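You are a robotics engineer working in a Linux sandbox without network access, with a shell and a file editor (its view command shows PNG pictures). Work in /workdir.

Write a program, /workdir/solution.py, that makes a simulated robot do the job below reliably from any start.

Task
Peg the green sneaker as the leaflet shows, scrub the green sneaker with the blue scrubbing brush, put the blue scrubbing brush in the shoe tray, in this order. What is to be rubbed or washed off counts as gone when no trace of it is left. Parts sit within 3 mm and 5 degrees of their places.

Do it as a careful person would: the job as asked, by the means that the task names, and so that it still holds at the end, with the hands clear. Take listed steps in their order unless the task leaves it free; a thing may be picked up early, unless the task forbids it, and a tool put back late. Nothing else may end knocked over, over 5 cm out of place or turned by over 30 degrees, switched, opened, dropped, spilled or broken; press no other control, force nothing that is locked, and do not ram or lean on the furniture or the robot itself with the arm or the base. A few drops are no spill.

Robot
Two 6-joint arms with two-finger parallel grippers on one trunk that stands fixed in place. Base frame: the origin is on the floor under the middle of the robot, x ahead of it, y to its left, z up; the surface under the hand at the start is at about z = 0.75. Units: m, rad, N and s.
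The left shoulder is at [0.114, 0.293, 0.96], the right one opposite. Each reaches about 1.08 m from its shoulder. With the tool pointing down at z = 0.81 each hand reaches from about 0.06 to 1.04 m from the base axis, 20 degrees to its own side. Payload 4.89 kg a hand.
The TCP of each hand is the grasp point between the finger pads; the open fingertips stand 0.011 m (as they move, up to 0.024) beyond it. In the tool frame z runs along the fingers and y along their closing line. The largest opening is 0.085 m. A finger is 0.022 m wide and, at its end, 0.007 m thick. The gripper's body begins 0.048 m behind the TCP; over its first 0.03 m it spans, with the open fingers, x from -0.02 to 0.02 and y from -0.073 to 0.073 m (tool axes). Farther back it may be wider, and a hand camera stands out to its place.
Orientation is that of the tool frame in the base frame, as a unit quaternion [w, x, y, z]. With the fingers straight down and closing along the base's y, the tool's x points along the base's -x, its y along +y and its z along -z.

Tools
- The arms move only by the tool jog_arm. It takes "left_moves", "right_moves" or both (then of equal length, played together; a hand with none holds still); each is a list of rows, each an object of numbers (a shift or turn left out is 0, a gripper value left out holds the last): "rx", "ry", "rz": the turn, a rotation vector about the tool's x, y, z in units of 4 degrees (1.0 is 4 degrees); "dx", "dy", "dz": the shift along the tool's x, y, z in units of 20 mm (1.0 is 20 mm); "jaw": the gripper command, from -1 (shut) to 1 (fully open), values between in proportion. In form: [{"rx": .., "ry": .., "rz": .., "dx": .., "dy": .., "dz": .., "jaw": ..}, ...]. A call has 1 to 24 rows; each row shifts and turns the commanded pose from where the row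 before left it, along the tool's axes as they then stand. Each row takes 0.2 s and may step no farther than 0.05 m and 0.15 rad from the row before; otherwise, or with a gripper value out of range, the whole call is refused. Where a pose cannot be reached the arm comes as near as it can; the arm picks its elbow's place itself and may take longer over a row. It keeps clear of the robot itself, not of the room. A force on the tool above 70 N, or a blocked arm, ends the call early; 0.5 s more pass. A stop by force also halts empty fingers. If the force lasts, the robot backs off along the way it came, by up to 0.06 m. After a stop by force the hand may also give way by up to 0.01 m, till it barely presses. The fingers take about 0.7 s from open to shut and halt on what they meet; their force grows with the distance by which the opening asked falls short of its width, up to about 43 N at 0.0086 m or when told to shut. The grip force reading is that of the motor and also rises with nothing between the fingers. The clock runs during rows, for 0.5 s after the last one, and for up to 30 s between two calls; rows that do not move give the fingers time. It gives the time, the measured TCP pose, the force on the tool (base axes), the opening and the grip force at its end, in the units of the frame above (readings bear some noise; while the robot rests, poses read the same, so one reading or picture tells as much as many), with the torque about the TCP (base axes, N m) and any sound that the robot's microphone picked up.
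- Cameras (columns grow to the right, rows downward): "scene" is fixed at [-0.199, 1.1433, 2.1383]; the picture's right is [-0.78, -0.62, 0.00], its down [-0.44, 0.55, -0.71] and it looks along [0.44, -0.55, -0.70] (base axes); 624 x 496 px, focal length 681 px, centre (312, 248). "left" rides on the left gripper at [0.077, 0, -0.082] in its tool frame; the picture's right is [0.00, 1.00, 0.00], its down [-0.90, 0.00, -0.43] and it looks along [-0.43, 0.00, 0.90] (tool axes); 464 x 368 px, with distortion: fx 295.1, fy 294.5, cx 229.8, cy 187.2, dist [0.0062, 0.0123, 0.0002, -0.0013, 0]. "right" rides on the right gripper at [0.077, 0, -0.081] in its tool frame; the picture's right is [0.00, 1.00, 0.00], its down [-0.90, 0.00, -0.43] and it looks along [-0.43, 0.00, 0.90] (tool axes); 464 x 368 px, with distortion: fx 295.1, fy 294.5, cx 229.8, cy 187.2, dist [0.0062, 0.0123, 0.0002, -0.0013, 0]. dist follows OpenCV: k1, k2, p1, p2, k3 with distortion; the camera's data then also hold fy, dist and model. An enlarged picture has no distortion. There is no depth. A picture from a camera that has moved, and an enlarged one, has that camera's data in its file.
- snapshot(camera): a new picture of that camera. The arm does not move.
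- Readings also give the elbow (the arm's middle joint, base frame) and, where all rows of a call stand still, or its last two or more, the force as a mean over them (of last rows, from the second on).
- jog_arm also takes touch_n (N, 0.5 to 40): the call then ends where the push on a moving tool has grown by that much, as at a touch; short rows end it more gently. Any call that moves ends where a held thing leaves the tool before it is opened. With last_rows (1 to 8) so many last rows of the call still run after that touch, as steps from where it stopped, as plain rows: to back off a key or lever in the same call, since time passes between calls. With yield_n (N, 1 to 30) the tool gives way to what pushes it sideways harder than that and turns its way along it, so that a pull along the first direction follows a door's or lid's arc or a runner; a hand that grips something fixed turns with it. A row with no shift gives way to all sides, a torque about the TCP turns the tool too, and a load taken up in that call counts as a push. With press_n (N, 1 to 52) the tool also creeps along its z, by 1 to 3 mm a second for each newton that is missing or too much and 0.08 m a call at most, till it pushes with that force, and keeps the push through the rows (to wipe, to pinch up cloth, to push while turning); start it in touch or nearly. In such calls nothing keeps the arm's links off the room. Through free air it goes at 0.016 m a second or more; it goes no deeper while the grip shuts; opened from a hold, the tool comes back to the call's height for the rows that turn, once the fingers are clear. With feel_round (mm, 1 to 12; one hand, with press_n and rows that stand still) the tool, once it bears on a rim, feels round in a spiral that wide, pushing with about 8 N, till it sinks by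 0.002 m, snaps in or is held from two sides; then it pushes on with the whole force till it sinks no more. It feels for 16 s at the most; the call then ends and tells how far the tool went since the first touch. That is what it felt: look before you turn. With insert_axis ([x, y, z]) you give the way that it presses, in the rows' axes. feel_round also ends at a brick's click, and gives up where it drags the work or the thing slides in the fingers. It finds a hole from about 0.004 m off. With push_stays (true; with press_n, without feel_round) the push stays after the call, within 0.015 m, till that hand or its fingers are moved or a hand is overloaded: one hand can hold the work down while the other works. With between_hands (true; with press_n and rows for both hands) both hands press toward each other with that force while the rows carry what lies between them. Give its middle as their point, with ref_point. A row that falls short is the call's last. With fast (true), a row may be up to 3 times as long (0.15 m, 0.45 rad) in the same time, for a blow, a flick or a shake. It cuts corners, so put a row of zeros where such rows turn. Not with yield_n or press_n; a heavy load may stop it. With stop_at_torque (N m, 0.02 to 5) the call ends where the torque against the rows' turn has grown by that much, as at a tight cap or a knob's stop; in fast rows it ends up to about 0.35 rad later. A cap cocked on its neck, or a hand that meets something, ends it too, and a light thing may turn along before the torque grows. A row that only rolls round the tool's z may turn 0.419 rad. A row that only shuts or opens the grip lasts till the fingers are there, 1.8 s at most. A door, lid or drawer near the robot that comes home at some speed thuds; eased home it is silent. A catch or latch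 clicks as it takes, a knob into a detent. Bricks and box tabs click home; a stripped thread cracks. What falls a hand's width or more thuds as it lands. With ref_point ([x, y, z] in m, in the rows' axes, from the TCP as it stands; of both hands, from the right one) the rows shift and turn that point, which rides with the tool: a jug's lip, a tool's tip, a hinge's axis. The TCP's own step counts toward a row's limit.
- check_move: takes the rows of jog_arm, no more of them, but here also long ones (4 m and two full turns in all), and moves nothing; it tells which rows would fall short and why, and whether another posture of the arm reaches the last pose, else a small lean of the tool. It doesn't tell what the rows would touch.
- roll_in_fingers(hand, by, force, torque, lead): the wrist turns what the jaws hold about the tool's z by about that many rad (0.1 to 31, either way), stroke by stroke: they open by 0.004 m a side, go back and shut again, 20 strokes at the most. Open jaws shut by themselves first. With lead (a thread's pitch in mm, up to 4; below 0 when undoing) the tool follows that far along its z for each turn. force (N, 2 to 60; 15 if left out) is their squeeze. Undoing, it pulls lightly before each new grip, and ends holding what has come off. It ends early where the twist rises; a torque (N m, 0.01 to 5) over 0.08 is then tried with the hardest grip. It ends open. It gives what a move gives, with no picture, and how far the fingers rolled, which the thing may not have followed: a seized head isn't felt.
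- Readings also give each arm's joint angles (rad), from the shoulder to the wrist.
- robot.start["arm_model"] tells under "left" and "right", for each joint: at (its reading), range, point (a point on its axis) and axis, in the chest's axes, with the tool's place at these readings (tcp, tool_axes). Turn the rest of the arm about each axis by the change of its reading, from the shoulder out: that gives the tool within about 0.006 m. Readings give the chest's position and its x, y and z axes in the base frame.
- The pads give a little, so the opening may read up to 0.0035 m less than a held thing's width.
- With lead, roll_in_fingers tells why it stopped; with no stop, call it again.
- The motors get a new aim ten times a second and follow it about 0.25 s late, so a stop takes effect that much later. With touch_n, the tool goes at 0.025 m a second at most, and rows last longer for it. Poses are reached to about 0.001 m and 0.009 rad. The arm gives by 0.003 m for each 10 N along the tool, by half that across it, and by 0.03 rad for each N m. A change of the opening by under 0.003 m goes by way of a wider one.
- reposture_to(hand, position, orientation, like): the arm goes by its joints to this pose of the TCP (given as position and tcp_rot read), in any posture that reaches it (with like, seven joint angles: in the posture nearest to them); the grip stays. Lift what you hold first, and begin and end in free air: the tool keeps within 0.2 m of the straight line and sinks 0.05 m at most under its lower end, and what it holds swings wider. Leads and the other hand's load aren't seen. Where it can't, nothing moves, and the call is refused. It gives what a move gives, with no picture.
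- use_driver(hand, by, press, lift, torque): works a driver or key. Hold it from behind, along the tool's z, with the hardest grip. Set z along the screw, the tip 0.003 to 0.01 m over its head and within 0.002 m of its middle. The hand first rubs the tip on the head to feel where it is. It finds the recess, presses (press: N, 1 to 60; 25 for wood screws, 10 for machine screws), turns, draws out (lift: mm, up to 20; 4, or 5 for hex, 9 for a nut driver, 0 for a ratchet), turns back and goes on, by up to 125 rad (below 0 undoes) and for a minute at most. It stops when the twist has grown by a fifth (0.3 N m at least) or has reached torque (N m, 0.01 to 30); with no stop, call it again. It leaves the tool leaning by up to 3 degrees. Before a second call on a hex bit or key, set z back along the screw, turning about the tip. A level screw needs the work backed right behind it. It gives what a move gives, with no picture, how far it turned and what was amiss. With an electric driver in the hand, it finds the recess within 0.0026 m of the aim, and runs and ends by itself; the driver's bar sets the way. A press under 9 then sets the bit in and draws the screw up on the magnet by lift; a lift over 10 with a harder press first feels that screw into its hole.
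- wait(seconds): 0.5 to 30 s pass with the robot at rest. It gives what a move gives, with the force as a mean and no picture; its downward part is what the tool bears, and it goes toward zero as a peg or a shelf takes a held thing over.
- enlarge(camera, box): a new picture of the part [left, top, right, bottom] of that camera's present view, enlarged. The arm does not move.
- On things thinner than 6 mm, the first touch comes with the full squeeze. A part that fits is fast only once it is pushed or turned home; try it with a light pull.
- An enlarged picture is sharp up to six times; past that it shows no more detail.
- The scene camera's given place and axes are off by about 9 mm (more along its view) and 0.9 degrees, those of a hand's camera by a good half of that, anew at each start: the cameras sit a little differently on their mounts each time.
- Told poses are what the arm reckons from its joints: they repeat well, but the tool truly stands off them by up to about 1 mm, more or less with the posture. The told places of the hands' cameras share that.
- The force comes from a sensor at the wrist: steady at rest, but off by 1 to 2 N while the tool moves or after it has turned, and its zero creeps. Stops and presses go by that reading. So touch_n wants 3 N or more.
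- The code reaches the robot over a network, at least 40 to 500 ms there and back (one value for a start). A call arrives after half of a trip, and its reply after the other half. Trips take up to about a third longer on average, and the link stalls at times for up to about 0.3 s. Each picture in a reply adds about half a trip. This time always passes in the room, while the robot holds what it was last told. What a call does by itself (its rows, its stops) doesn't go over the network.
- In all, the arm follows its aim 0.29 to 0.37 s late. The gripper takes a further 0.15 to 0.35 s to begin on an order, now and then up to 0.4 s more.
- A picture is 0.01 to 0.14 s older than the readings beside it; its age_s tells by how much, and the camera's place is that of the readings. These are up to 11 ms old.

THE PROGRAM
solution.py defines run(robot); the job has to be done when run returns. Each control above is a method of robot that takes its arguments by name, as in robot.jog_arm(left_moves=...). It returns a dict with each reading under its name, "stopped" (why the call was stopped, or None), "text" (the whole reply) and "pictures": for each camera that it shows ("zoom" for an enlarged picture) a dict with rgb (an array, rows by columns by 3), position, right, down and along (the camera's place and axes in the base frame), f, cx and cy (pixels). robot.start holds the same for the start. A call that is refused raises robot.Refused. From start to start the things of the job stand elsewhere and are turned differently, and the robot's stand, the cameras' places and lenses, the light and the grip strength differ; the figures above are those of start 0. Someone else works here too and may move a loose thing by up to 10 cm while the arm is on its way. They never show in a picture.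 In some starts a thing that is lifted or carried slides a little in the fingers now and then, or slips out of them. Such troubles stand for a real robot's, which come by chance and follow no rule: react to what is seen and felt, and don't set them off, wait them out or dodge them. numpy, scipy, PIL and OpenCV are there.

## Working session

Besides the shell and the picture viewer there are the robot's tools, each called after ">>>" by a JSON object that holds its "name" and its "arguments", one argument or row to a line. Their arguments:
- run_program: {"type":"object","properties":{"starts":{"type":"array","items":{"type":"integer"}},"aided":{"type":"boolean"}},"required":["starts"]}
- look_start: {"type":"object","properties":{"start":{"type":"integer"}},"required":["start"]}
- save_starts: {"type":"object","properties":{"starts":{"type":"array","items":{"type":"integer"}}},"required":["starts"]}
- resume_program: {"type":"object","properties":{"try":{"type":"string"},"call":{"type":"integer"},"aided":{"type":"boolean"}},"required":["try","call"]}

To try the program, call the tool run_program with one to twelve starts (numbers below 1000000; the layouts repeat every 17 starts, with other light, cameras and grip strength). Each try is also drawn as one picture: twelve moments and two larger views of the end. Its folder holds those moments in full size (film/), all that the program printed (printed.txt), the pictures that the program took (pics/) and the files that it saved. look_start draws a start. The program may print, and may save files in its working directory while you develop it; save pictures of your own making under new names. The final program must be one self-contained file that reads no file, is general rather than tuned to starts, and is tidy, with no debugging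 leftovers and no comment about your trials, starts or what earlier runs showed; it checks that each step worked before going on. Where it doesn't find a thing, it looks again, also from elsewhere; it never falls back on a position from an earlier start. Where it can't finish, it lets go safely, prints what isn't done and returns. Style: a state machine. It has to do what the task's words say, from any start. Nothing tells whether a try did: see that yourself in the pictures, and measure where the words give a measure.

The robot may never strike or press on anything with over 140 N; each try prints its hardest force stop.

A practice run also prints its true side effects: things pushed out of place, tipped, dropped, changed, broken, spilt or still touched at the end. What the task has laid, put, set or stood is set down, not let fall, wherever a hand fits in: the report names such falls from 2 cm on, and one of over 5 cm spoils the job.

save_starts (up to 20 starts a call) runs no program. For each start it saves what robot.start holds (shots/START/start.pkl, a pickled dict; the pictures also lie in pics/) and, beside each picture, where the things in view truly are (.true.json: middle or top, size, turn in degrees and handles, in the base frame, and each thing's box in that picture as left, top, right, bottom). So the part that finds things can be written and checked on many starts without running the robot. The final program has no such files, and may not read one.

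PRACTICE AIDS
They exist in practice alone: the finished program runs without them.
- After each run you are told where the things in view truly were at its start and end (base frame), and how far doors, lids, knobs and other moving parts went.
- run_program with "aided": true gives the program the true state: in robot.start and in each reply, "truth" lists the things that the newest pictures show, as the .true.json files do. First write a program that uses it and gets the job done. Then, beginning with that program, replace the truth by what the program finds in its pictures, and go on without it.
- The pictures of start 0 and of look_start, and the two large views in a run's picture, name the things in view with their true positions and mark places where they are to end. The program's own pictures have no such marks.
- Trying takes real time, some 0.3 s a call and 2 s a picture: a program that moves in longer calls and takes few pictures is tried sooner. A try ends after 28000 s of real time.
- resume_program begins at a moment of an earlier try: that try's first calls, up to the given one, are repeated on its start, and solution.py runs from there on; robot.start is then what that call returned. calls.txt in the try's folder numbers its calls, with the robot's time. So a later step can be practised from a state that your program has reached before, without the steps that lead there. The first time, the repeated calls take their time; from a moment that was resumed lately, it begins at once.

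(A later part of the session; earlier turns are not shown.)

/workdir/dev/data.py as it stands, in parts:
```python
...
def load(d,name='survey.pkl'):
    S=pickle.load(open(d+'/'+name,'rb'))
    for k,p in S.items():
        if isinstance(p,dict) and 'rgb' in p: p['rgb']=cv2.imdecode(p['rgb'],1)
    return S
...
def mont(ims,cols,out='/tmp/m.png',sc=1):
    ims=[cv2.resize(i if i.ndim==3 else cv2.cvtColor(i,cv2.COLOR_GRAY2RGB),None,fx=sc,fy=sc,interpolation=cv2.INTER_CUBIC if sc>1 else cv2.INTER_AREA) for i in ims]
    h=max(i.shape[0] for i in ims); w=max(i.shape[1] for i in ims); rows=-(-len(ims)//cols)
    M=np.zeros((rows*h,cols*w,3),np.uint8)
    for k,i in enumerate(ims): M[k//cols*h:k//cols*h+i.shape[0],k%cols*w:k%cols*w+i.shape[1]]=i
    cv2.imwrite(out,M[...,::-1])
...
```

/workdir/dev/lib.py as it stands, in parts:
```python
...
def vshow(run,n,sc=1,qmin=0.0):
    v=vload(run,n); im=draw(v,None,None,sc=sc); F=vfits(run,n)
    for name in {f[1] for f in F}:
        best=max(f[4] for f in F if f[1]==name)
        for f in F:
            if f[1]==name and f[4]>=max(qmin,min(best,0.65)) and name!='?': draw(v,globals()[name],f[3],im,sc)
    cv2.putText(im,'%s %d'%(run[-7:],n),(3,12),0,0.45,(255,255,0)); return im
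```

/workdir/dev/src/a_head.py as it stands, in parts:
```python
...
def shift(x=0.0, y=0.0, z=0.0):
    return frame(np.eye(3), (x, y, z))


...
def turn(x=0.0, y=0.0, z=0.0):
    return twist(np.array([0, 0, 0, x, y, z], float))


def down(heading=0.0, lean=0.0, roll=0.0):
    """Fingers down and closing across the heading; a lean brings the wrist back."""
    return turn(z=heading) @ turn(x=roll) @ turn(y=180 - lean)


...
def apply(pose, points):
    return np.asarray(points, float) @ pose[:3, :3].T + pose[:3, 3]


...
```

View /workdir/start0/pics/000_scene.png

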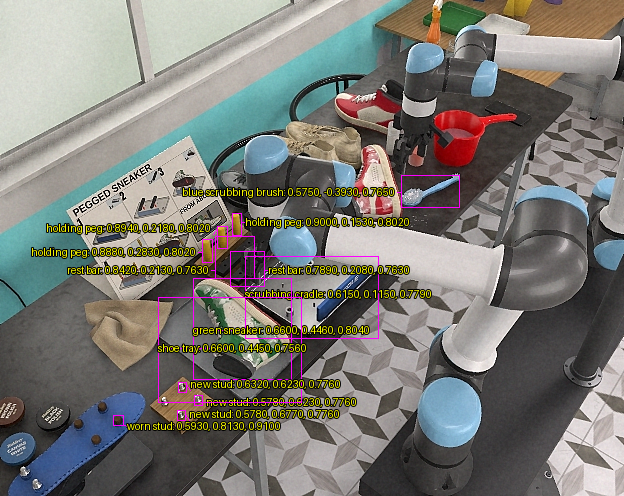

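```bash
cd /workdir/dev && W=170 ./lg 022_start38 132 260 | grep -v "fit PEG.*q 1.00\|fit PEG.*q 0\.[0-4]" | head -100
```

```text
 132 241.1 jog l 5 [512.4 -64.7 899.8] F [0.3,-0.3,0.3] M [0.04,0.03,0.0] gap 0.0851 0.0 
 132 241.1 STATE check_sneaker
 133 245.0 jog l 14 [ 584.9 14.8 1057.2] F [0.5,2.0,1.2] M [-0.3,-0.01,0.06] gap 0.0851 0.1 
 134 245.0 fit SNEAKER (562.5 14.9 771.9 | yaw -90.3 tilt 0.1) q 0.91 d [-0.9 -0.2 -0.1 -0. -0.1 -0.3]
 134 245.0 fit SNEAKER (562.5 14.9 771.9 | yaw -90.3 tilt 0.1) q 0.91 d [-3.9 2.8 -0.1 -0. -0.1 -0.3]
 134 245.0 fit CRADLE (565.3 14.8 750.0 | yaw -90.0 tilt 0.1) q 0.65 d [-0.2 0.2 -0.1 -0. -0. -0. ]
 134 245.0 STATE check_pegs
 135 247.2 jog l 3 [ 503.7 26.6 1040. ] F [0.5,2.0,1.2] M [-0.27,0.09,-0.05] gap 0.0851 0.0 
 136 247.2 STATE take_peg
 137 250.7 jog l 10 [ 876.4 164.5 1007.7] F [0.0,2.0,0.8] M [-0.3,-0.07,0.06] gap 0.0851 0.2 
 138 251.9 jog l 1 [ 876.1 165.6 1006.8] F [0.7,2.1,0.7] M [-0.3,0.05,0.06] gap 0.0851 0.1 
 141 254.4 jog l 1 -0.05882352941176472 [ 876.2 165.6 1007. ] F [0.4,1.9,0.4] M [-0.29,0.02,0.05] gap 0.04 0.1 
 142 256.4 jog l 5 [835.8 51. 903.1] F [0.7,2.0,1.4] M [-0.3,0.04,0.03] gap 0.04 0.1 
 144 258.2 jog l 2 [836. 52.5 878.6] F [0.3,1.4,1.3] M [-0.21,0.0,0.04] gap 0.04 0.0 
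 145 260.7 jog l 7 {'touch_n': 5} [835.7 52.3 848. ] F [0.1,0.6,-0.1] M [-0.08,0.03,0.03] gap 0.04 0.0 
 146 262.3 jog l 1 -1.0 [835.6 52.3 848. ] F [0.3,0.1,-0.1] M [-0.03,0.03,0.02] gap 0.0221 28.4 
 147 264.0 jog l 4 [835.7 52.2 873.9] F [0.4,0.0,-0.7] M [-0.02,0.04,-0.02] gap 0.0221 28.5 
 148 266.0 jog l 5 [785.9 52.2 985.2] F [0.4,0.4,-0.6] M [-0.06,0.06,-0.04] gap 0.0221 28.6 
 148 266.0 STATE set_peg
 149 269.4 jog l 12 [542.2 177.4 984.4] F [0.0,-1.4,-1.7] M [0.24,0.03,-0.04] gap 0.0216 29.0 
 150 269.4 in_hand PEG (543.1 177.7 909.9 | yaw -90.0 tilt 1.7) q 1.00 of 1 slid [-0.6 0.3 -2.5 -0.1 -1.4 -0. ]
 151 271.0 jog l 1 [541.5 174.8 984.9] F [-0.5,-1.5,-1.1] M [0.24,-0.02,-0.04] gap 0.0216 28.6 
 152 272.8 jog l 4 [541.7 175.5 936.9] F [-0.2,-2.0,-1.5] M [0.32,0.01,-0.03] gap 0.0216 28.8 
 153 277.5 jog l 19 {'touch_n': 6} [542.4 175.6 850.8] F [0.1,1.1,0.4] M [-0.16,-0.02,0.0] gap 0.0216 28.5 row 19 (left touch 
 154 279.6 jog l 6 {'press_n': 12,'insert_axis': [-0.02,-0.0,1.0]} [542.7 175.6 850.7] F [-2.6,2.1,12.5] M [-0.12,0.13,-0.04] gap 0.0216 29.0 
 155 281.8 jog l 1 -0.24705882352941178 [542.6 175.6 850.8] F [-0.2,0.6,0.1] M [-0.12,-0.06,-0.02] gap 0.0323 0.0 
 156 283.6 jog l 4 [541.9 175.5 905.7] F [-0.2,-0.1,-0.5] M [-0.01,-0.04,-0.03] gap 0.0323 0.1 
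 157 284.7 jog l 1 [542.6 175.8 910.8] F [-0.1,0.1,-0.1] M [-0.05,-0.04,-0.03] gap 0.0323 0.0 
 157 284.7 STATE check_pegs
 158 288.1 jog l 12 [ 504.4 24.1 1040. ] F [0.6,2.8,1.2] M [-0.41,0.09,-0.1] gap 0.0323 0.0 
 159 288.1 fit PEG (544.3 178.3 773.6 | yaw -90.0 tilt 0.3) q 0.80 d [-0.5 1.8 0.6 0.2 -0.1 0. ]
 159 288.1 STATE take_peg
 160 291.7 jog l 10 [ 876.3 166.1 1006.9] F [0.6,2.3,0.8] M [-0.37,0.02,0.05] gap 0.0323 0.1 
 161 292.9 jog l 1 [ 877.1 166.3 1006.7] F [0.8,2.3,0.6] M [-0.38,0.04,0.05] gap 0.0323 0.1 
 164 295.2 jog l 1 -0.05882352941176472 [ 877. 166.3 1006.6] F [0.5,2.1,0.5] M [-0.33,0.01,0.05] gap 0.0403 0.1 
 165 297.2 jog l 4 [834.4 117.1 903.4] F [0.4,2.2,0.7] M [-0.36,0.02,0.04] gap 0.0403 0.1 
 167 298.9 jog l 2 [835.1 117.9 878. ] F [0.4,1.8,1.3] M [-0.29,0.02,0.02] gap 0.0403 0.0 
 168 301.3 jog l 7 {'touch_n': 5} [834.9 117.9 848.2] F [-0.4,-0.2,-0.3] M [-0.01,-0.03,0.0] gap 0.0403 0.0 
 169 302.9 jog l 1 -1.0 [834.9 118. 848.2] F [-0.1,0.0,-0.5] M [-0.01,-0.01,0.0] gap 0.0216 28.9 
 170 304.6 jog l 4 [834.7 117.8 873.9] F [0.5,0.1,-1.2] M [-0.02,0.08,-0.01] gap 0.0216 28.3 
 171 306.6 jog l 5 [785.3 117.4 985.2] F [0.4,0.3,-1.2] M [-0.05,0.09,0.0] gap 0.0216 28.5 
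 171 306.6 STATE set_peg
 172 311.7 jog l 21 [609.6 9.7 984.1] F [0.0,-2.4,-2.6] M [0.36,0.06,-0.04] gap 0.0216 29.3 
 173 311.7 in_hand PEG (610.3 9.7 911.0 | yaw -135.1 tilt 0.3) q 1.00 of 1 slid [-0.1 0.3 -1.1 0. -0.6 -0. ]
 174 313.3 jog l 1 [609.5 10.1 985.3] F [-0.1,-2.9,-2.0] M [0.42,0.02,-0.04] gap 0.0216 28.8 
 175 315.1 jog l 4 [609.3 10. 936. ] F [-0.3,-2.4,-2.3] M [0.36,-0.03,-0.03] gap 0.0216 28.8 
 176 319.8 jog l 19 {'touch_n': 6} [609.5 9.6 849.9] F [1.1,-0.7,-0.8] M [0.16,0.03,0.01] gap 0.0216 28.8 row 19 (left touch 
 177 337.4 jog l 4 {'press_n': 12,'feel_round': 3,'insert_axis': [-0.01,-0.0,1.0]} [609.6 7.9 848.2] F [-1.5,5.0,6.9] M [0.35,0.21,-0.03] gap 0.0216 28.8 {'the left tool 
 178 339.6 jog l 6 {'press_n': 12,'insert_axis': [-0.01,-0.0,1.0]} [609.5 7.6 848.2] F [-0.8,5.1,11.7] M [0.34,0.27,0.01] gap 0.0216 28.8 
 179 342.4 jog l 1 -0.24705882352941178 [609.4 7.7 848.3] F [0.1,0.0,-0.1] M [0.0,0.05,0.01] gap 0.0323 0.1 
 180 344.4 jog l 5 [608.7 6.6 902.9] F [0.2,-0.4,-0.3] M [0.08,0.08,-0.01] gap 0.0323 0.1 
 181 345.6 jog l 1 [610.2 7.6 908.5] F [0.2,-0.3,-0.4] M [0.03,0.05,-0.01] gap 0.0323 0.0 
 181 345.6 STATE check_pegs
 182 349.9 jog l 17 [ 504.4 25. 1039.6] F [1.0,2.6,1.0] M [-0.37,0.17,-0.05] gap 0.0323 0.0 
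 183 349.9 fit PEG (611.6 10.2 771.8 | yaw -90.0 tilt 0.4) q 0.59 d [ 0.2 1.5 -1.3 -0.1 0.4 -0. ]
 183 349.9 fit PEG (543.8 178.1 773.4 | yaw -90.0 tilt 0.1) q 0.73 d [-0.2 1.3 0.5 -0.1 -0.1 0. ]
 183 349.9 STATE take_peg
 184 353.7 jog l 10 [ 877.1 165.5 1008.4] F [1.2,3.0,1.4] M [-0.45,0.14,0.09] gap 0.0323 0.0 
 185 354.9 jog l 1 [ 876.6 167. 1007.9] F [0.8,2.8,0.7] M [-0.42,0.1,0.06] gap 0.0323 0.0 
 188 357.0 jog l 1 -0.05882352941176472 [ 876.8 166.6 1008. ] F [1.1,3.0,0.9] M [-0.48,0.14,0.08] gap 0.0403 0.1 
 189 359.0 jog l 4 [836.5 182.3 903. ] F [0.4,2.9,1.2] M [-0.45,0.02,0.05] gap 0.0403 0.1 
 191 360.8 jog l 2 [835.9 181.8 878.2] F [1.0,2.6,1.3] M [-0.4,0.11,0.04] gap 0.0403 0.0 
 192 363.1 jog l 7 {'touch_n': 5} [835.8 182.1 847.8] F [-0.5,0.3,-0.3] M [-0.04,-0.07,0.0] gap 0.0403 0.1 
 193 364.9 jog l 1 -1.0 [835.7 182.1 847.9] F [0.1,0.3,0.4] M [-0.03,0.0,0.01] gap 0.0216 29.0 
 194 366.6 jog l 4 [835.7 182.2 874. ] F [0.1,0.1,-1.1] M [0.0,0.02,0.02] gap 0.0216 28.1 
 195 368.6 jog l 5 [785. 182.5 984.7] F [0.1,0.0,-0.6] M [-0.01,0.05,0.02] gap 0.0216 29.2 
 195 368.6 STATE set_peg
 196 372.8 jog l 15 [ 510.9 -149. 983.7] F [0.1,-2.3,-1.3] M [0.35,0.05,-0.03] gap 0.0216 29.0 
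 197 372.8 in_hand PEG (511.7 -147.5 913.0 | yaw -89.9 tilt 0.3) q 1.00 of 1 slid [-1.4 0.5 1.3 0. -0.1 0. ]
 198 374.4 jog l 1 [ 510.2 -151.3 984.1] F [-0.1,-1.9,-1.3] M [0.27,0.03,-0.02] gap 0.0216 28.7 
 199 376.2 jog l 4 [ 510.1 -150.6 933. ] F [-0.2,-2.1,-1.3] M [0.31,0.02,-0.01] gap 0.0216 29.2 
 200 380.9 jog l 19 {'touch_n': 6} [ 509.9 -150.4 846. ] F [-0.5,0.3,1.4] M [0.04,0.02,0.0] gap 0.0216 28.8 row 19 (left touch 
 201 383.1 jog l 6 {'press_n': 12,'insert_axis': [-0.0,-0.0,1.0]} [ 510.1 -150.5 846. ] F [-2.0,2.6,12.6] M [0.11,0.2,0.0] gap 0.0216 28.5 
 202 385.0 jog l 1 -0.24705882352941178 [ 510. -150.5 846. ] F [-0.4,-0.2,0.6] M [0.04,-0.06,0.01] gap 0.0323 0.0 
 203 387.0 jog l 5 [ 509.8 -150.6 900.4] F [-0.4,0.3,-0.5] M [-0.07,-0.06,0.0] gap 0.0323 0.0 
 204 388.1 jog l 1 [ 510.2 -150.8 905.8] F [0.5,0.3,0.3] M [-0.05,0.06,-0.01] gap 0.0323 0.1 
 204 388.1 STATE check_pegs
 205 391.5 jog l 12 [ 504.2 25.3 1039.9] F [0.7,1.6,1.0] M [-0.25,0.08,-0.05] gap 0.0323 0.1 
 206 391.5 fit PEG (510.1 -149.5 775.1 | yaw -90.0 tilt 0.2) q 0.77 d [ 0.6 -0.1 2.2 0.1 -0.1 -0. ]
 206 391.5 fit PEG (611.4 10.2 772.4 | yaw -90.0 tilt 0.4) q 0.59 d [ 0.3 1.4 -0.6 -0.1 0.4 -0. ]
 206 391.5 fit PEG (543.9 178.1 773.4 | yaw -90.0 tilt 0.1) q 0.72 d [-0.2 1.4 0.5 -0.1 -0.1 0. ]
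 206 391.5 END
```

View /workdir/runs/022_start38/film.png

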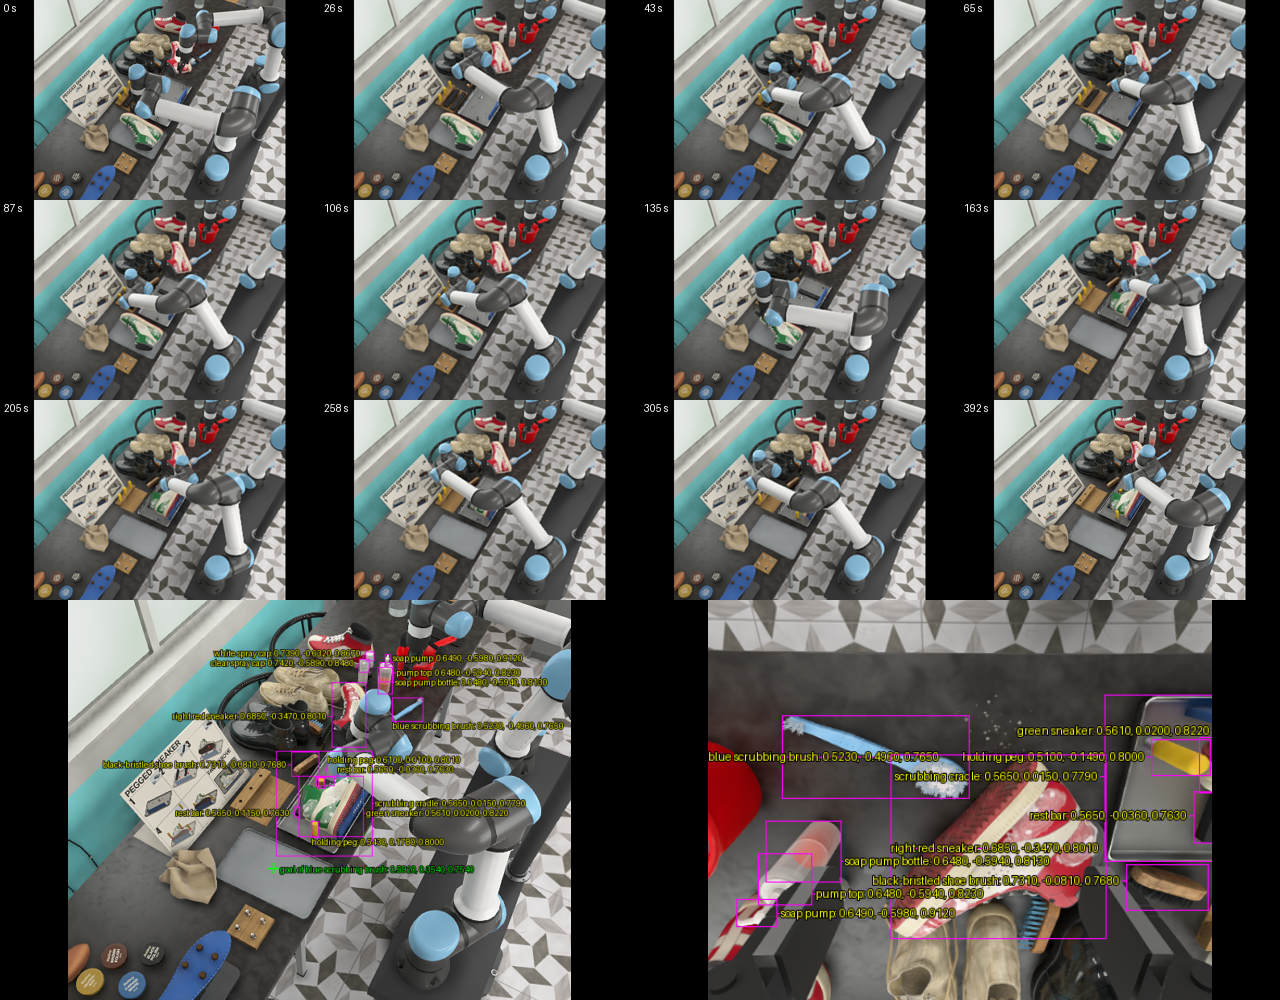

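```bash
cd /workdir/dev && W=200 ./lg 022_start53 150 260 | grep -v "fit PEG.*q 1.00\|fit PEG.*q 0\.[0-4]" | head -60; cat ../runs/022_start53/printed.txt | head; W=200 ./lg 022_start43 60 70|cut -c1-200;  W=200 ./lg 022_start45 28 36
```

```text
 150 241.9 fit PEG (937.1 134.1 775.9 | yaw -8.0 tilt 0.0) q 0.99 d [-0. 0.2 -0. 0. 0. -3.7]
 151 243.2 jog l 2 [936.5 134.1 878.1] F [0.2,1.7,-1.1] M [-0.18,0.17,-0.07] gap 0.0405 0.1 
 152 245.2 jog l 7 {'touch_n': 5} [936.7 133.8 848.4] F [-0.1,0.1,-0.1] M [-0.02,-0.02,-0.01] gap 0.0405 0.1 
 153 246.7 jog l 1 -1.0 [936.7 133.8 848.5] F [-0.2,0.2,0.0] M [-0.06,-0.04,0.0] gap 0.0218 40.2 
 154 248.2 jog l 4 [936.4 133.8 874.5] F [0.0,0.6,-0.6] M [-0.08,-0.01,-0.04] gap 0.0218 40.0 
 155 249.9 jog l 5 [885.6 133.6 984.6] F [0.0,0.5,-1.3] M [-0.06,-0.02,-0.02] gap 0.0218 39.6 
 155 249.9 STATE set_peg
 156 253.5 jog l 15 [ 594.2 -189.5 984.4] F [0.4,-1.1,-0.3] M [0.12,-0.03,-0.01] gap 0.0218 39.3 
 157 253.5 in_hand PEG (594.7 -187.2 907.8 | yaw -91.1 tilt 3.3) q 1.00 of 1 slid [-2.6 0.3 -4.6 -0.1 -3.1 -0. ]
 158 254.5 jog l 1 [ 593.3 -195.6 984.4] F [0.2,-0.8,-0.1] M [0.1,-0.08,-0.03] gap 0.0218 40.1 
 159 256.0 jog l 4 [ 593.2 -195.6 938.7] F [0.2,-1.3,-0.1] M [0.15,-0.1,-0.02] gap 0.0218 39.9 
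 160 260.2 jog l 19 {'touch_n': 6} [ 594.1 -194.9 856.4] F [0.1,1.8,-1.1] M [-0.11,0.01,0.0] gap 0.0218 40.0 row 18 (left touch 
 161 277.5 jog l 4 {'press_n': 12,'feel_round': 3,'insert_axis': [0.12,-0.0,0.99]} [ 595.3 -192.7 854.9] F [-3.2,3.5,7.9] M [0.18,0.29,0.02] gap 0.0218 40.2 {'the left tool went since the first touch'
 162 294.4 jog l 4 {'press_n': 12,'feel_round': 6,'insert_axis': [0.12,-0.0,0.99]} [ 588.4 -194.1 853. ] F [10.7,1.2,5.5] M [-0.09,-0.83,-0.04] gap 0.0221 40.1 {'the left tool went since the first tou
 163 296.9 jog l 9 [ 590.9 -195.3 933.8] F [0.0,0.5,-0.2] M [-0.06,0.0,-0.04] gap 0.0221 39.6 
 164 297.8 jog l 1 [ 593. -195.3 939.5] F [0.2,0.4,-0.2] M [-0.03,0.04,-0.03] gap 0.0221 39.5 
 164 297.8 SETBACK the part doesn't go home
 165 299.5 jog r 1 [ 480.4 -399.5 1080.8] F [0.2,0.1,-0.4] M [0.01,0.05,0.0] gap 0.0853 0.1 
 166 300.4 jog l 1 [ 592.9 -195.3 939.4] F [0.2,0.2,-0.7] M [-0.01,0.03,-0.01] gap 0.0221 39.7 
 166 300.4 STATE set_peg
 167 301.7 jog l 3 [ 593.4 -194.5 984.8] F [0.4,0.5,-0.3] M [-0.05,0.05,-0.03] gap 0.0221 39.5 
 168 301.7 in_hand PEG (595.0 -193.2 900.5 | yaw -91.5 tilt 7.9) q 0.64 of 50 slid [ 5.5 1.1 -7.9 -0.2 -8. -0. ]
 169 303.6 jog l 2 [ 591.3 -201.2 985.2] F [0.1,0.8,-0.4] M [-0.09,0.02,-0.04] gap 0.0221 39.7 
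 170 304.9 jog l 3 [ 591.2 -201.3 946.7] F [0.0,0.7,-0.1] M [-0.08,-0.01,-0.02] gap 0.0221 39.9 
 171 309.1 jog l 20 {'touch_n': 6} [ 592. -201.7 868.7] F [0.1,-0.1,0.6] M [-0.04,0.02,-0.01] gap 0.0221 40.0 row 18 (left touch 
 172 326.4 jog l 4 {'press_n': 12,'feel_round': 3,'insert_axis': [-0.02,-0.01,1.0]} [ 594.3 -203.3 867. ] F [-1.6,-0.8,6.7] M [0.07,0.2,0.04] gap 0.0218 39.8 {'the left tool went since the first touch
 173 336.8 jog l 4 {'press_n': 12,'feel_round': 6,'insert_axis': [-0.02,-0.01,1.0]} [ 590. -202.5 849.5] F [0.4,0.3,0.5] M [0.02,0.03,-0.02] gap 0.0218 39.9 row 4 (left hand): it sank and bears again,
 174 338.6 jog l 6 {'press_n': 12,'insert_axis': [-0.02,-0.01,1.0]} [ 590.6 -203. 849.2] F [-1.5,-1.0,10.8] M [0.15,0.11,0.01] gap 0.0218 40.4 
 175 340.4 jog l 1 -0.24705882352941178 [ 590.6 -202.9 849.4] F [-0.3,-0.1,-0.1] M [0.03,-0.02,-0.01] gap 0.0323 0.0 
 176 341.9 jog l 4 [ 590.4 -202.5 903.1] F [0.0,-0.1,-0.1] M [0.03,0.03,-0.01] gap 0.0323 0.1 
 177 342.7 jog l 1 [ 590.9 -203.1 908.8] F [0.4,-0.1,-0.3] M [0.05,0.1,-0.01] gap 0.0323 0.0 
 177 342.7 STATE check_pegs
 178 346.0 jog l 12 [ 592.3 -14.9 1040.4] F [-0.4,0.3,-1.0] M [-0.01,0.01,0.02] gap 0.0323 0.0 
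 179 346.0 fit PEG (698.2 -32.3 772.6 | yaw -91.3 tilt 0.1) q 0.61 d [ 1.1 0.9 -0.5 -0.1 0.1 0. ]
 179 346.0 fit PEG (634.6 137.7 773.3 | yaw -91.3 tilt 0.2) q 0.69 d [ 0.1 0.9 0.4 -0.3 0.1 0. ]
 179 346.0 STATE take_peg
 180 348.6 jog l 8 [ 875.8 161.2 1008.4] F [-0.2,1.6,-1.3] M [-0.18,0.12,0.04] gap 0.0323 0.0 
 181 349.5 jog l 1 [ 876.4 162.2 1007.6] F [-0.6,1.4,-1.0] M [-0.16,0.05,0.02] gap 0.0323 0.1 
 182 349.5 fit PEG (821.0 159.1 776.0 | yaw -0.3 tilt 0.1) q 0.79 d [-4. 4.1 -0. 0.1 -0. -0.3]
 184 351.1 jog l 1 -0.05882352941176472 [ 876.4 162.1 1007.8] F [-0.4,1.2,-1.3] M [-0.12,0.1,0.02] gap 0.0405 0.0 
 185 352.8 jog l 4 [821. 159. 903.5] F [-0.3,1.2,-1.1] M [-0.12,0.08,0.02] gap 0.0405 0.0 
 186 352.8 SETBACK the thing is no longer where it was seen
 187 353.8 jog r 1 [ 480.3 -399.6 1080.8] F [0.4,-0.2,-0.4] M [0.07,0.07,-0.01] gap 0.0853 0.1 
 188 354.7 jog l 1 [821.2 159.1 903.3] F [-0.2,0.9,-1.0] M [-0.08,0.11,0.0] gap 0.0405 0.0 
 189 355.9 jog l 3 [821.2 159.2 942.8] F [0.0,1.2,-0.4] M [-0.14,0.1,-0.03] gap 0.0405 0.0 
 189 355.9 STATE take_peg
 190 357.8 jog l 4 [881.3 169.5 999.7] F [0.0,1.8,-1.6] M [-0.18,0.12,0.02] gap 0.0405 0.1 
 191 358.7 jog l 1 [ 881.5 169.2 1000.3] F [-0.3,1.9,-1.7] M [-0.21,0.1,0.03] gap 0.0405 0.1 
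 192 358.7 fit PEG (822.6 159.5 776.0 | yaw 0.9 tilt 0.0) q 0.77 d [-2.4 -1.5 0. -0. 0. 0.9]
 194 359.8 jog l 1 -0.05882352941176472 [ 881.5 169.2 1000.2] F [-0.5,1.5,-1.6] M [-0.17,0.07,0.02] gap 0.0405 0.1 
 195 361.5 jog l 4 [822.1 159.9 903. ] F [-0.1,0.9,-0.5] M [-0.09,0.11,0.03] gap 0.0405 0.0 
 196 361.5 SETBACK the thing is no longer where it was seen
 196 361.5 END
set_peg: the part doesn't go home
take_peg: the thing is no longer where it was seen
take_peg: the thing is no longer where it was seen
Not done: take_peg
 60 112.3 jog l 8 {'touch_n': 5} [753.8 268.5 780.9] F [-0.6,0.1,0.1] M [-0.04,-0.07,0.01] gap 0.0403 0.0 
 61 114.1 jog l 1 -1.0 [753.8 268.6 780.8] F [0.0,0.1,0.7] M [-0.03,0.03,0.0] gap 0.03 21.5 
 62 115.7 jog l 3 [753.4 268.7 800.6] F [-0.2,0.0,-1.1] M [-0.01,-0.01,0.0] gap 0.03 21.4 
 62 115.7 STATE set_bar
 63 121.6 jog l 22 [550.3 267.6 814.9] F [-0.9,0.7,0.9] M [-0.17,-0.05,0.17] gap 0.0 15.4 row 22 (left hand): the held thing left the tool {'stopped in row 22 (left hand)': 'the held thing left the to
 63 121.6 SETBACK the left hand lost what it held
 64 122.8 jog r 1 [ 480.3 -399.6 1080. ] F [-0.5,-0.3,-0.2] M [0.05,-0.08,-0.01] gap 0.0851 0.0 
 65 124.0 jog l 1 [550.3 267.6 814.8] F [-1.2,0.5,0.5] M [-0.14,-0.07,0.15] gap 0.0 15.6 
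 66 125.6 jog l 3 [550.1 267.6 855.1] F [-0.4,1.1,-0.4] M [-0.24,0.02,0.13] gap 0.0 15.7 
 66 125.6 STATE check_bars
 67 127.8 jog l 6 [ 569.3 166. 1007.4] F [-1.2,1.3,0.4] M [-0.23,-0.07,0.14] gap 0.0 15.1 
 68 127.8 fit CRADLE (550.4 166.5 750.1 | yaw -89.9 tilt 0.1) q 0.90 d [-0.1 -0.1 0.1 0.1 -0.1 0. ]
 68 127.8 fit CRADLE (550.4 166.5 750.1 | yaw -89.9 tilt 0.1) q 0.90 d [-4.1 -4.1 0.1 0.1 -0.1 0.1]
 68 127.8 fit BAR (544.6 268.1 753.2 | yaw -0.9 tilt 0.1) q 0.31 d [-5.7 1.6 -0.7 -0. 0. -1. ]
 68 127.8 fit BAR (550.3 115.3 755.0 | yaw 0.5 tilt 0.1) q 0.88 d [-0.2 -0.2 0.8 0.1 0. 0.4]
 68 127.8 STATE take_bar
 69 131.1 jog l 7 [842.8 170.5 996.8] F [-0.9,1.0,0.1] M [-0.22,-0.04,0.14] gap 0.0 15.9 
 28 46.8 jog l 3 [769.2 173.2 801.4] F [0.0,0.2,-2.3] M [-0.02,0.02,-0.04] gap 0.03 42.1 
 28 46.8 STATE set_bar
 29 52.0 jog l 22 [588.5 24.2 853. ] F [-4.0,1.3,0.2] M [-0.24,-0.46,0.03] gap 0.0 29.8 row 22 (left hand): the held thing left the tool {'heard': 'thud','stopped in row 22 (left hand)': 'the held thi
 29 52.0 SETBACK the left hand lost what it held
 30 53.2 jog r 1 [ 480.2 -399.7 1080.5] F [0.3,-0.8,-0.2] M [0.11,0.04,0.02] gap 0.0853 0.1 
 31 54.3 jog l 1 [588.3 24.5 852.8] F [-4.7,1.8,-0.3] M [-0.29,-0.55,0.01] gap 0.0 29.5 
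 32 55.8 jog l 3 [588.4 24.5 892.8] F [-4.8,1.7,0.1] M [-0.27,-0.59,0.01] gap 0.0 29.3 
 32 55.8 STATE check_bars
 33 57.5 jog l 4 [ 604.9 74.5 1007.6] F [-4.4,1.8,0.9] M [-0.3,-0.55,0.04] gap 0.0 29.4 
 34 57.5 fit CRADLE (587.9 75.9 750.0 | yaw -90.0 tilt 0.1) q 0.90 d [-0.3 -0. 0. 0.1 0. -0. ]
 34 57.5 fit CRADLE (587.9 75.9 750.0 | yaw -90.0 tilt 0.1) q 0.90 d [-0.3 -4. 0. 0.1 0. 0. ]
 34 57.5 fit BAR (586.3 174.5 753.9 | yaw 4.5 tilt 0.1) q 0.12 d [-1.6 -1.4 -0.2 0. 0. 4.5]
 34 57.5 fit BAR (585.7 29.4 751.7 | yaw 0.6 tilt 0.1) q 0.27 d [-2.3 4.5 -2.3 0. 0. 0.6]
 34 57.5 STATE take_bar
 35 60.3 jog l 6 [841.3 169.6 997.6] F [-4.7,1.2,0.3] M [-0.21,-0.57,0.05] gap 0.0 29.5 
 36 60.3 fit BAR (823.6 170.2 752.7 | yaw 86.6 tilt 0.0) q 0.86 d [ 0.2 -0.6 -1.3 0. -0. 0.6]
 36 60.3 fit PEG (871.8 102.1 776.0 | yaw 1.2 tilt 0.0) q 1.00 d [ 3.2 -5.1 0. -0. 0. 1.2]
 36 60.3 fit PEG (879.4 232.2 776.0 | yaw -0.2 tilt 0.1) q 0.96 d [ 4.8 5. 0. 0.1 0. -0.2]
 36 60.3 fit PEG (875.7 167.1 776.0 | yaw -7.2 tilt 0.0) q 1.00 d [ 7.1 2.9 -0. 0. 0. -7.2]
```

```bash
cd /workdir/dev && cat > /tmp/a.py <<'E'
from lib import *
ims=[vshow('022_start43',68,1,2),vshow('022_start45',34,1,2),vshow('022_start53',179,1,2),vshow('022_start38',40,1,2),vshow('022_start38',23,1,2),vshow('022_start38',206,1,2)]
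mont(ims,3)
E
sed -n '/def mont/,/^def /p' data.py; python /tmp/a.py
```

```text
def mont(ims,cols,out='/tmp/m.png',sc=1):
    ims=[cv2.resize(i if i.ndim==3 else cv2.cvtColor(i,cv2.COLOR_GRAY2RGB),None,fx=sc,fy=sc,interpolation=cv2.INTER_CUBIC if sc>1 else cv2.INTER_AREA) for i in ims]
    h=max(i.shape[0] for i in ims); w=max(i.shape[1] for i in ims); rows=-(-len(ims)//cols)
    M=np.zeros((rows*h,cols*w,3),np.uint8)
    for k,i in enumerate(ims): M[k//cols*h:k//cols*h+i.shape[0],k%cols*w:k%cols*w+i.shape[1]]=i
    cv2.imwrite(out,M[...,::-1])
def things(S,n): return sorted([t for t in S['truth'] if t['name']==n],key=lambda t:t['centre'][0])Traceback (most recent call last):
  File "/tmp/a.py", line 1, in <module>
    from lib import *
ModuleNotFoundError: No module named 'lib'
```

```bash
cd /workdir/dev && cat > py <<'E'
#!/bin/bash
# py : run python code from stdin with lib loaded
cd /workdir/dev; (echo "from lib import *"; cat) > /workdir/dev/_t$$.py; python _t$$.py; rm -f _t$$.py
E
chmod +x py; ./py <<'E'
ims=[vshow('022_start43',68,1,2),vshow('022_start45',34,1,2),vshow('022_start53',179,1,2),vshow('022_start38',40,1,2),vshow('022_start38',23,1,2),vshow('022_start38',206,1,2)]
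mont(ims,3)
E
```

```text
(no output)
```

View /tmp/m.png

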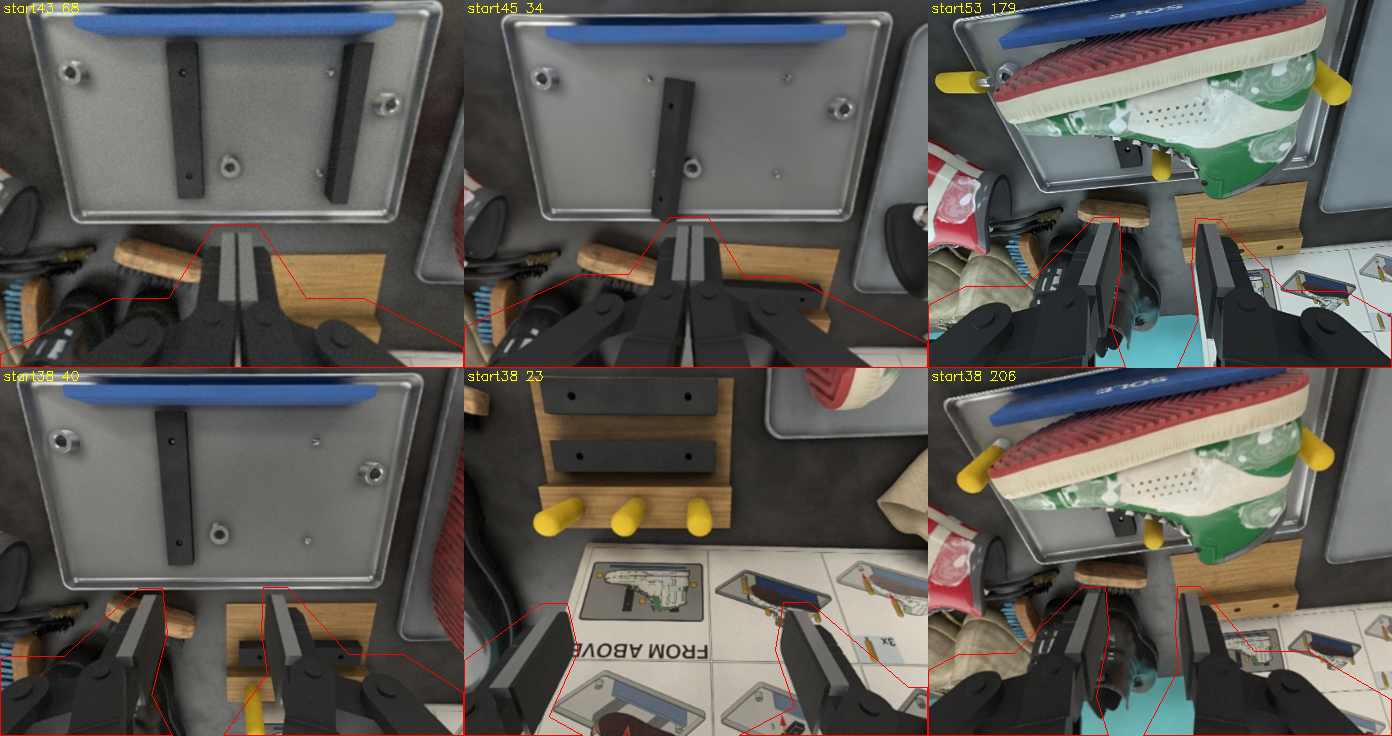

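```bash
cd /workdir/dev && ./py <<'E'
d=np.load('shoe2.npz'); Z=d['Z']; print(Z.shape,np.nanmax(Z), d.files)
ys,xs=np.nonzero(np.nan_to_num(Z)>30); P=np.c_[xs-155,90-ys-2.4,Z[ys,xs]+22]
SO={"heel": (-163.0, -22.8), "lace": (4.4, 44.8), "toe": (163.7, -55.0)}
def clear(tool,gap):
    # distance of sneaker column tops to finger slices
    out=[]
    tip=23
    for s,(w,t) in {0:(11,7),10:(11,8),20:(12,13),30:(13,17),42:(14,22),55:(16,34),70:(20,45)}.items():
        best=99
        for side in (1,-1):
            q=apply(tool,[(x,side*(gap/2+y),tip-s) for x in np.linspace(-w,w,5) for y in np.linspace(0,t,5)])
            D=np.sqrt(((q[:,None,:2]-P[None,::3,:2])**2).sum(2)+np.maximum(q[:,None,2]-P[None,::3,2],0)**2)
            best=min(best,D.min())
        out.append(round(best))
    return out
for n,sides in (('heel',(0,)),('lace',(35,45,55)),('toe',(0,-10))):
  for side in sides:
    for h in (72,58,48):
        print(n,side,h,clear(shift(*SO[n],23)@turn(z=side)@shift(z=h)@down(),30))
im=np.nan_to_num(d['T']).astype(np.uint8).copy(); im=cv2.resize(im,None,fx=3,fy=3); mont([im,cv2.resize((np.nan_to_num(Z)*2).astype(np.uint8),None,fx=3,fy=3)],1)
E
```

```text
(180, 310) 867.1629733522436 ['Z', 'T', 'Zr']
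heel 0 72 [0, 0, 0, 0, 0, 0, 0]
heel 0 58 [0, 0, 0, 0, 0, 0, 0]
heel 0 48 [0, 0, 0, 0, 0, 0, 0]
lace 35 72 [0, 0, 0, 0, 0, 0, 0]
lace 35 58 [0, 0, 0, 0, 0, 0, 0]
lace 35 48 [0, 0, 0, 0, 0, 0, 0]
lace 45 72 [0, 1, 0, 1, 0, 1, 0]
lace 45 58 [0, 1, 0, 1, 0, 1, 0]
lace 45 48 [0, 1, 0, 1, 0, 1, 0]
lace 55 72 [0, 0, 0, 0, 0, 0, 0]
lace 55 58 [0, 0, 0, 0, 0, 0, 0]
lace 55 48 [0, 0, 0, 0, 0, 0, 0]
toe 0 72 [0, 1, 0, 0, 0, 0, 0]
toe 0 58 [0, 1, 0, 0, 0, 0, 0]
toe 0 48 [0, 1, 0, 0, 0, 0, 0]
toe -10 72 [0, 0, 0, 0, 0, 0, 0]
toe -10 58 [0, 0, 0, 0, 0, 0, 0]
toe -10 48 [0, 0, 0, 0, 0, 0, 0]
```

View /tmp/m.png

```text
read_image /tmp/m.png failed: ret.returncode=1, ret.stderr=b'convert: the picture is 3720x4320 pixels; each side may be at most 4096\n'
```

```bash
cd /workdir/dev && ./py <<'E'
d=np.load('shoe2.npz'); Z=d['Z']; print(np.nanmin(Z),d['T'].shape, d['T'].dtype, Z[90-(-50),155+59],Z[90-10,155-100])
im=cv2.resize(d['T'],(930,540)); mont([im,cv2.resize(np.clip((np.nan_to_num(Z)-755)*2,0,255).astype(np.uint8),None,fx=3,fy=3)],1)
E
```

```text
775.9999993298097 (720, 1240, 3) uint8 860.2542599645925 833.2757136914038
```

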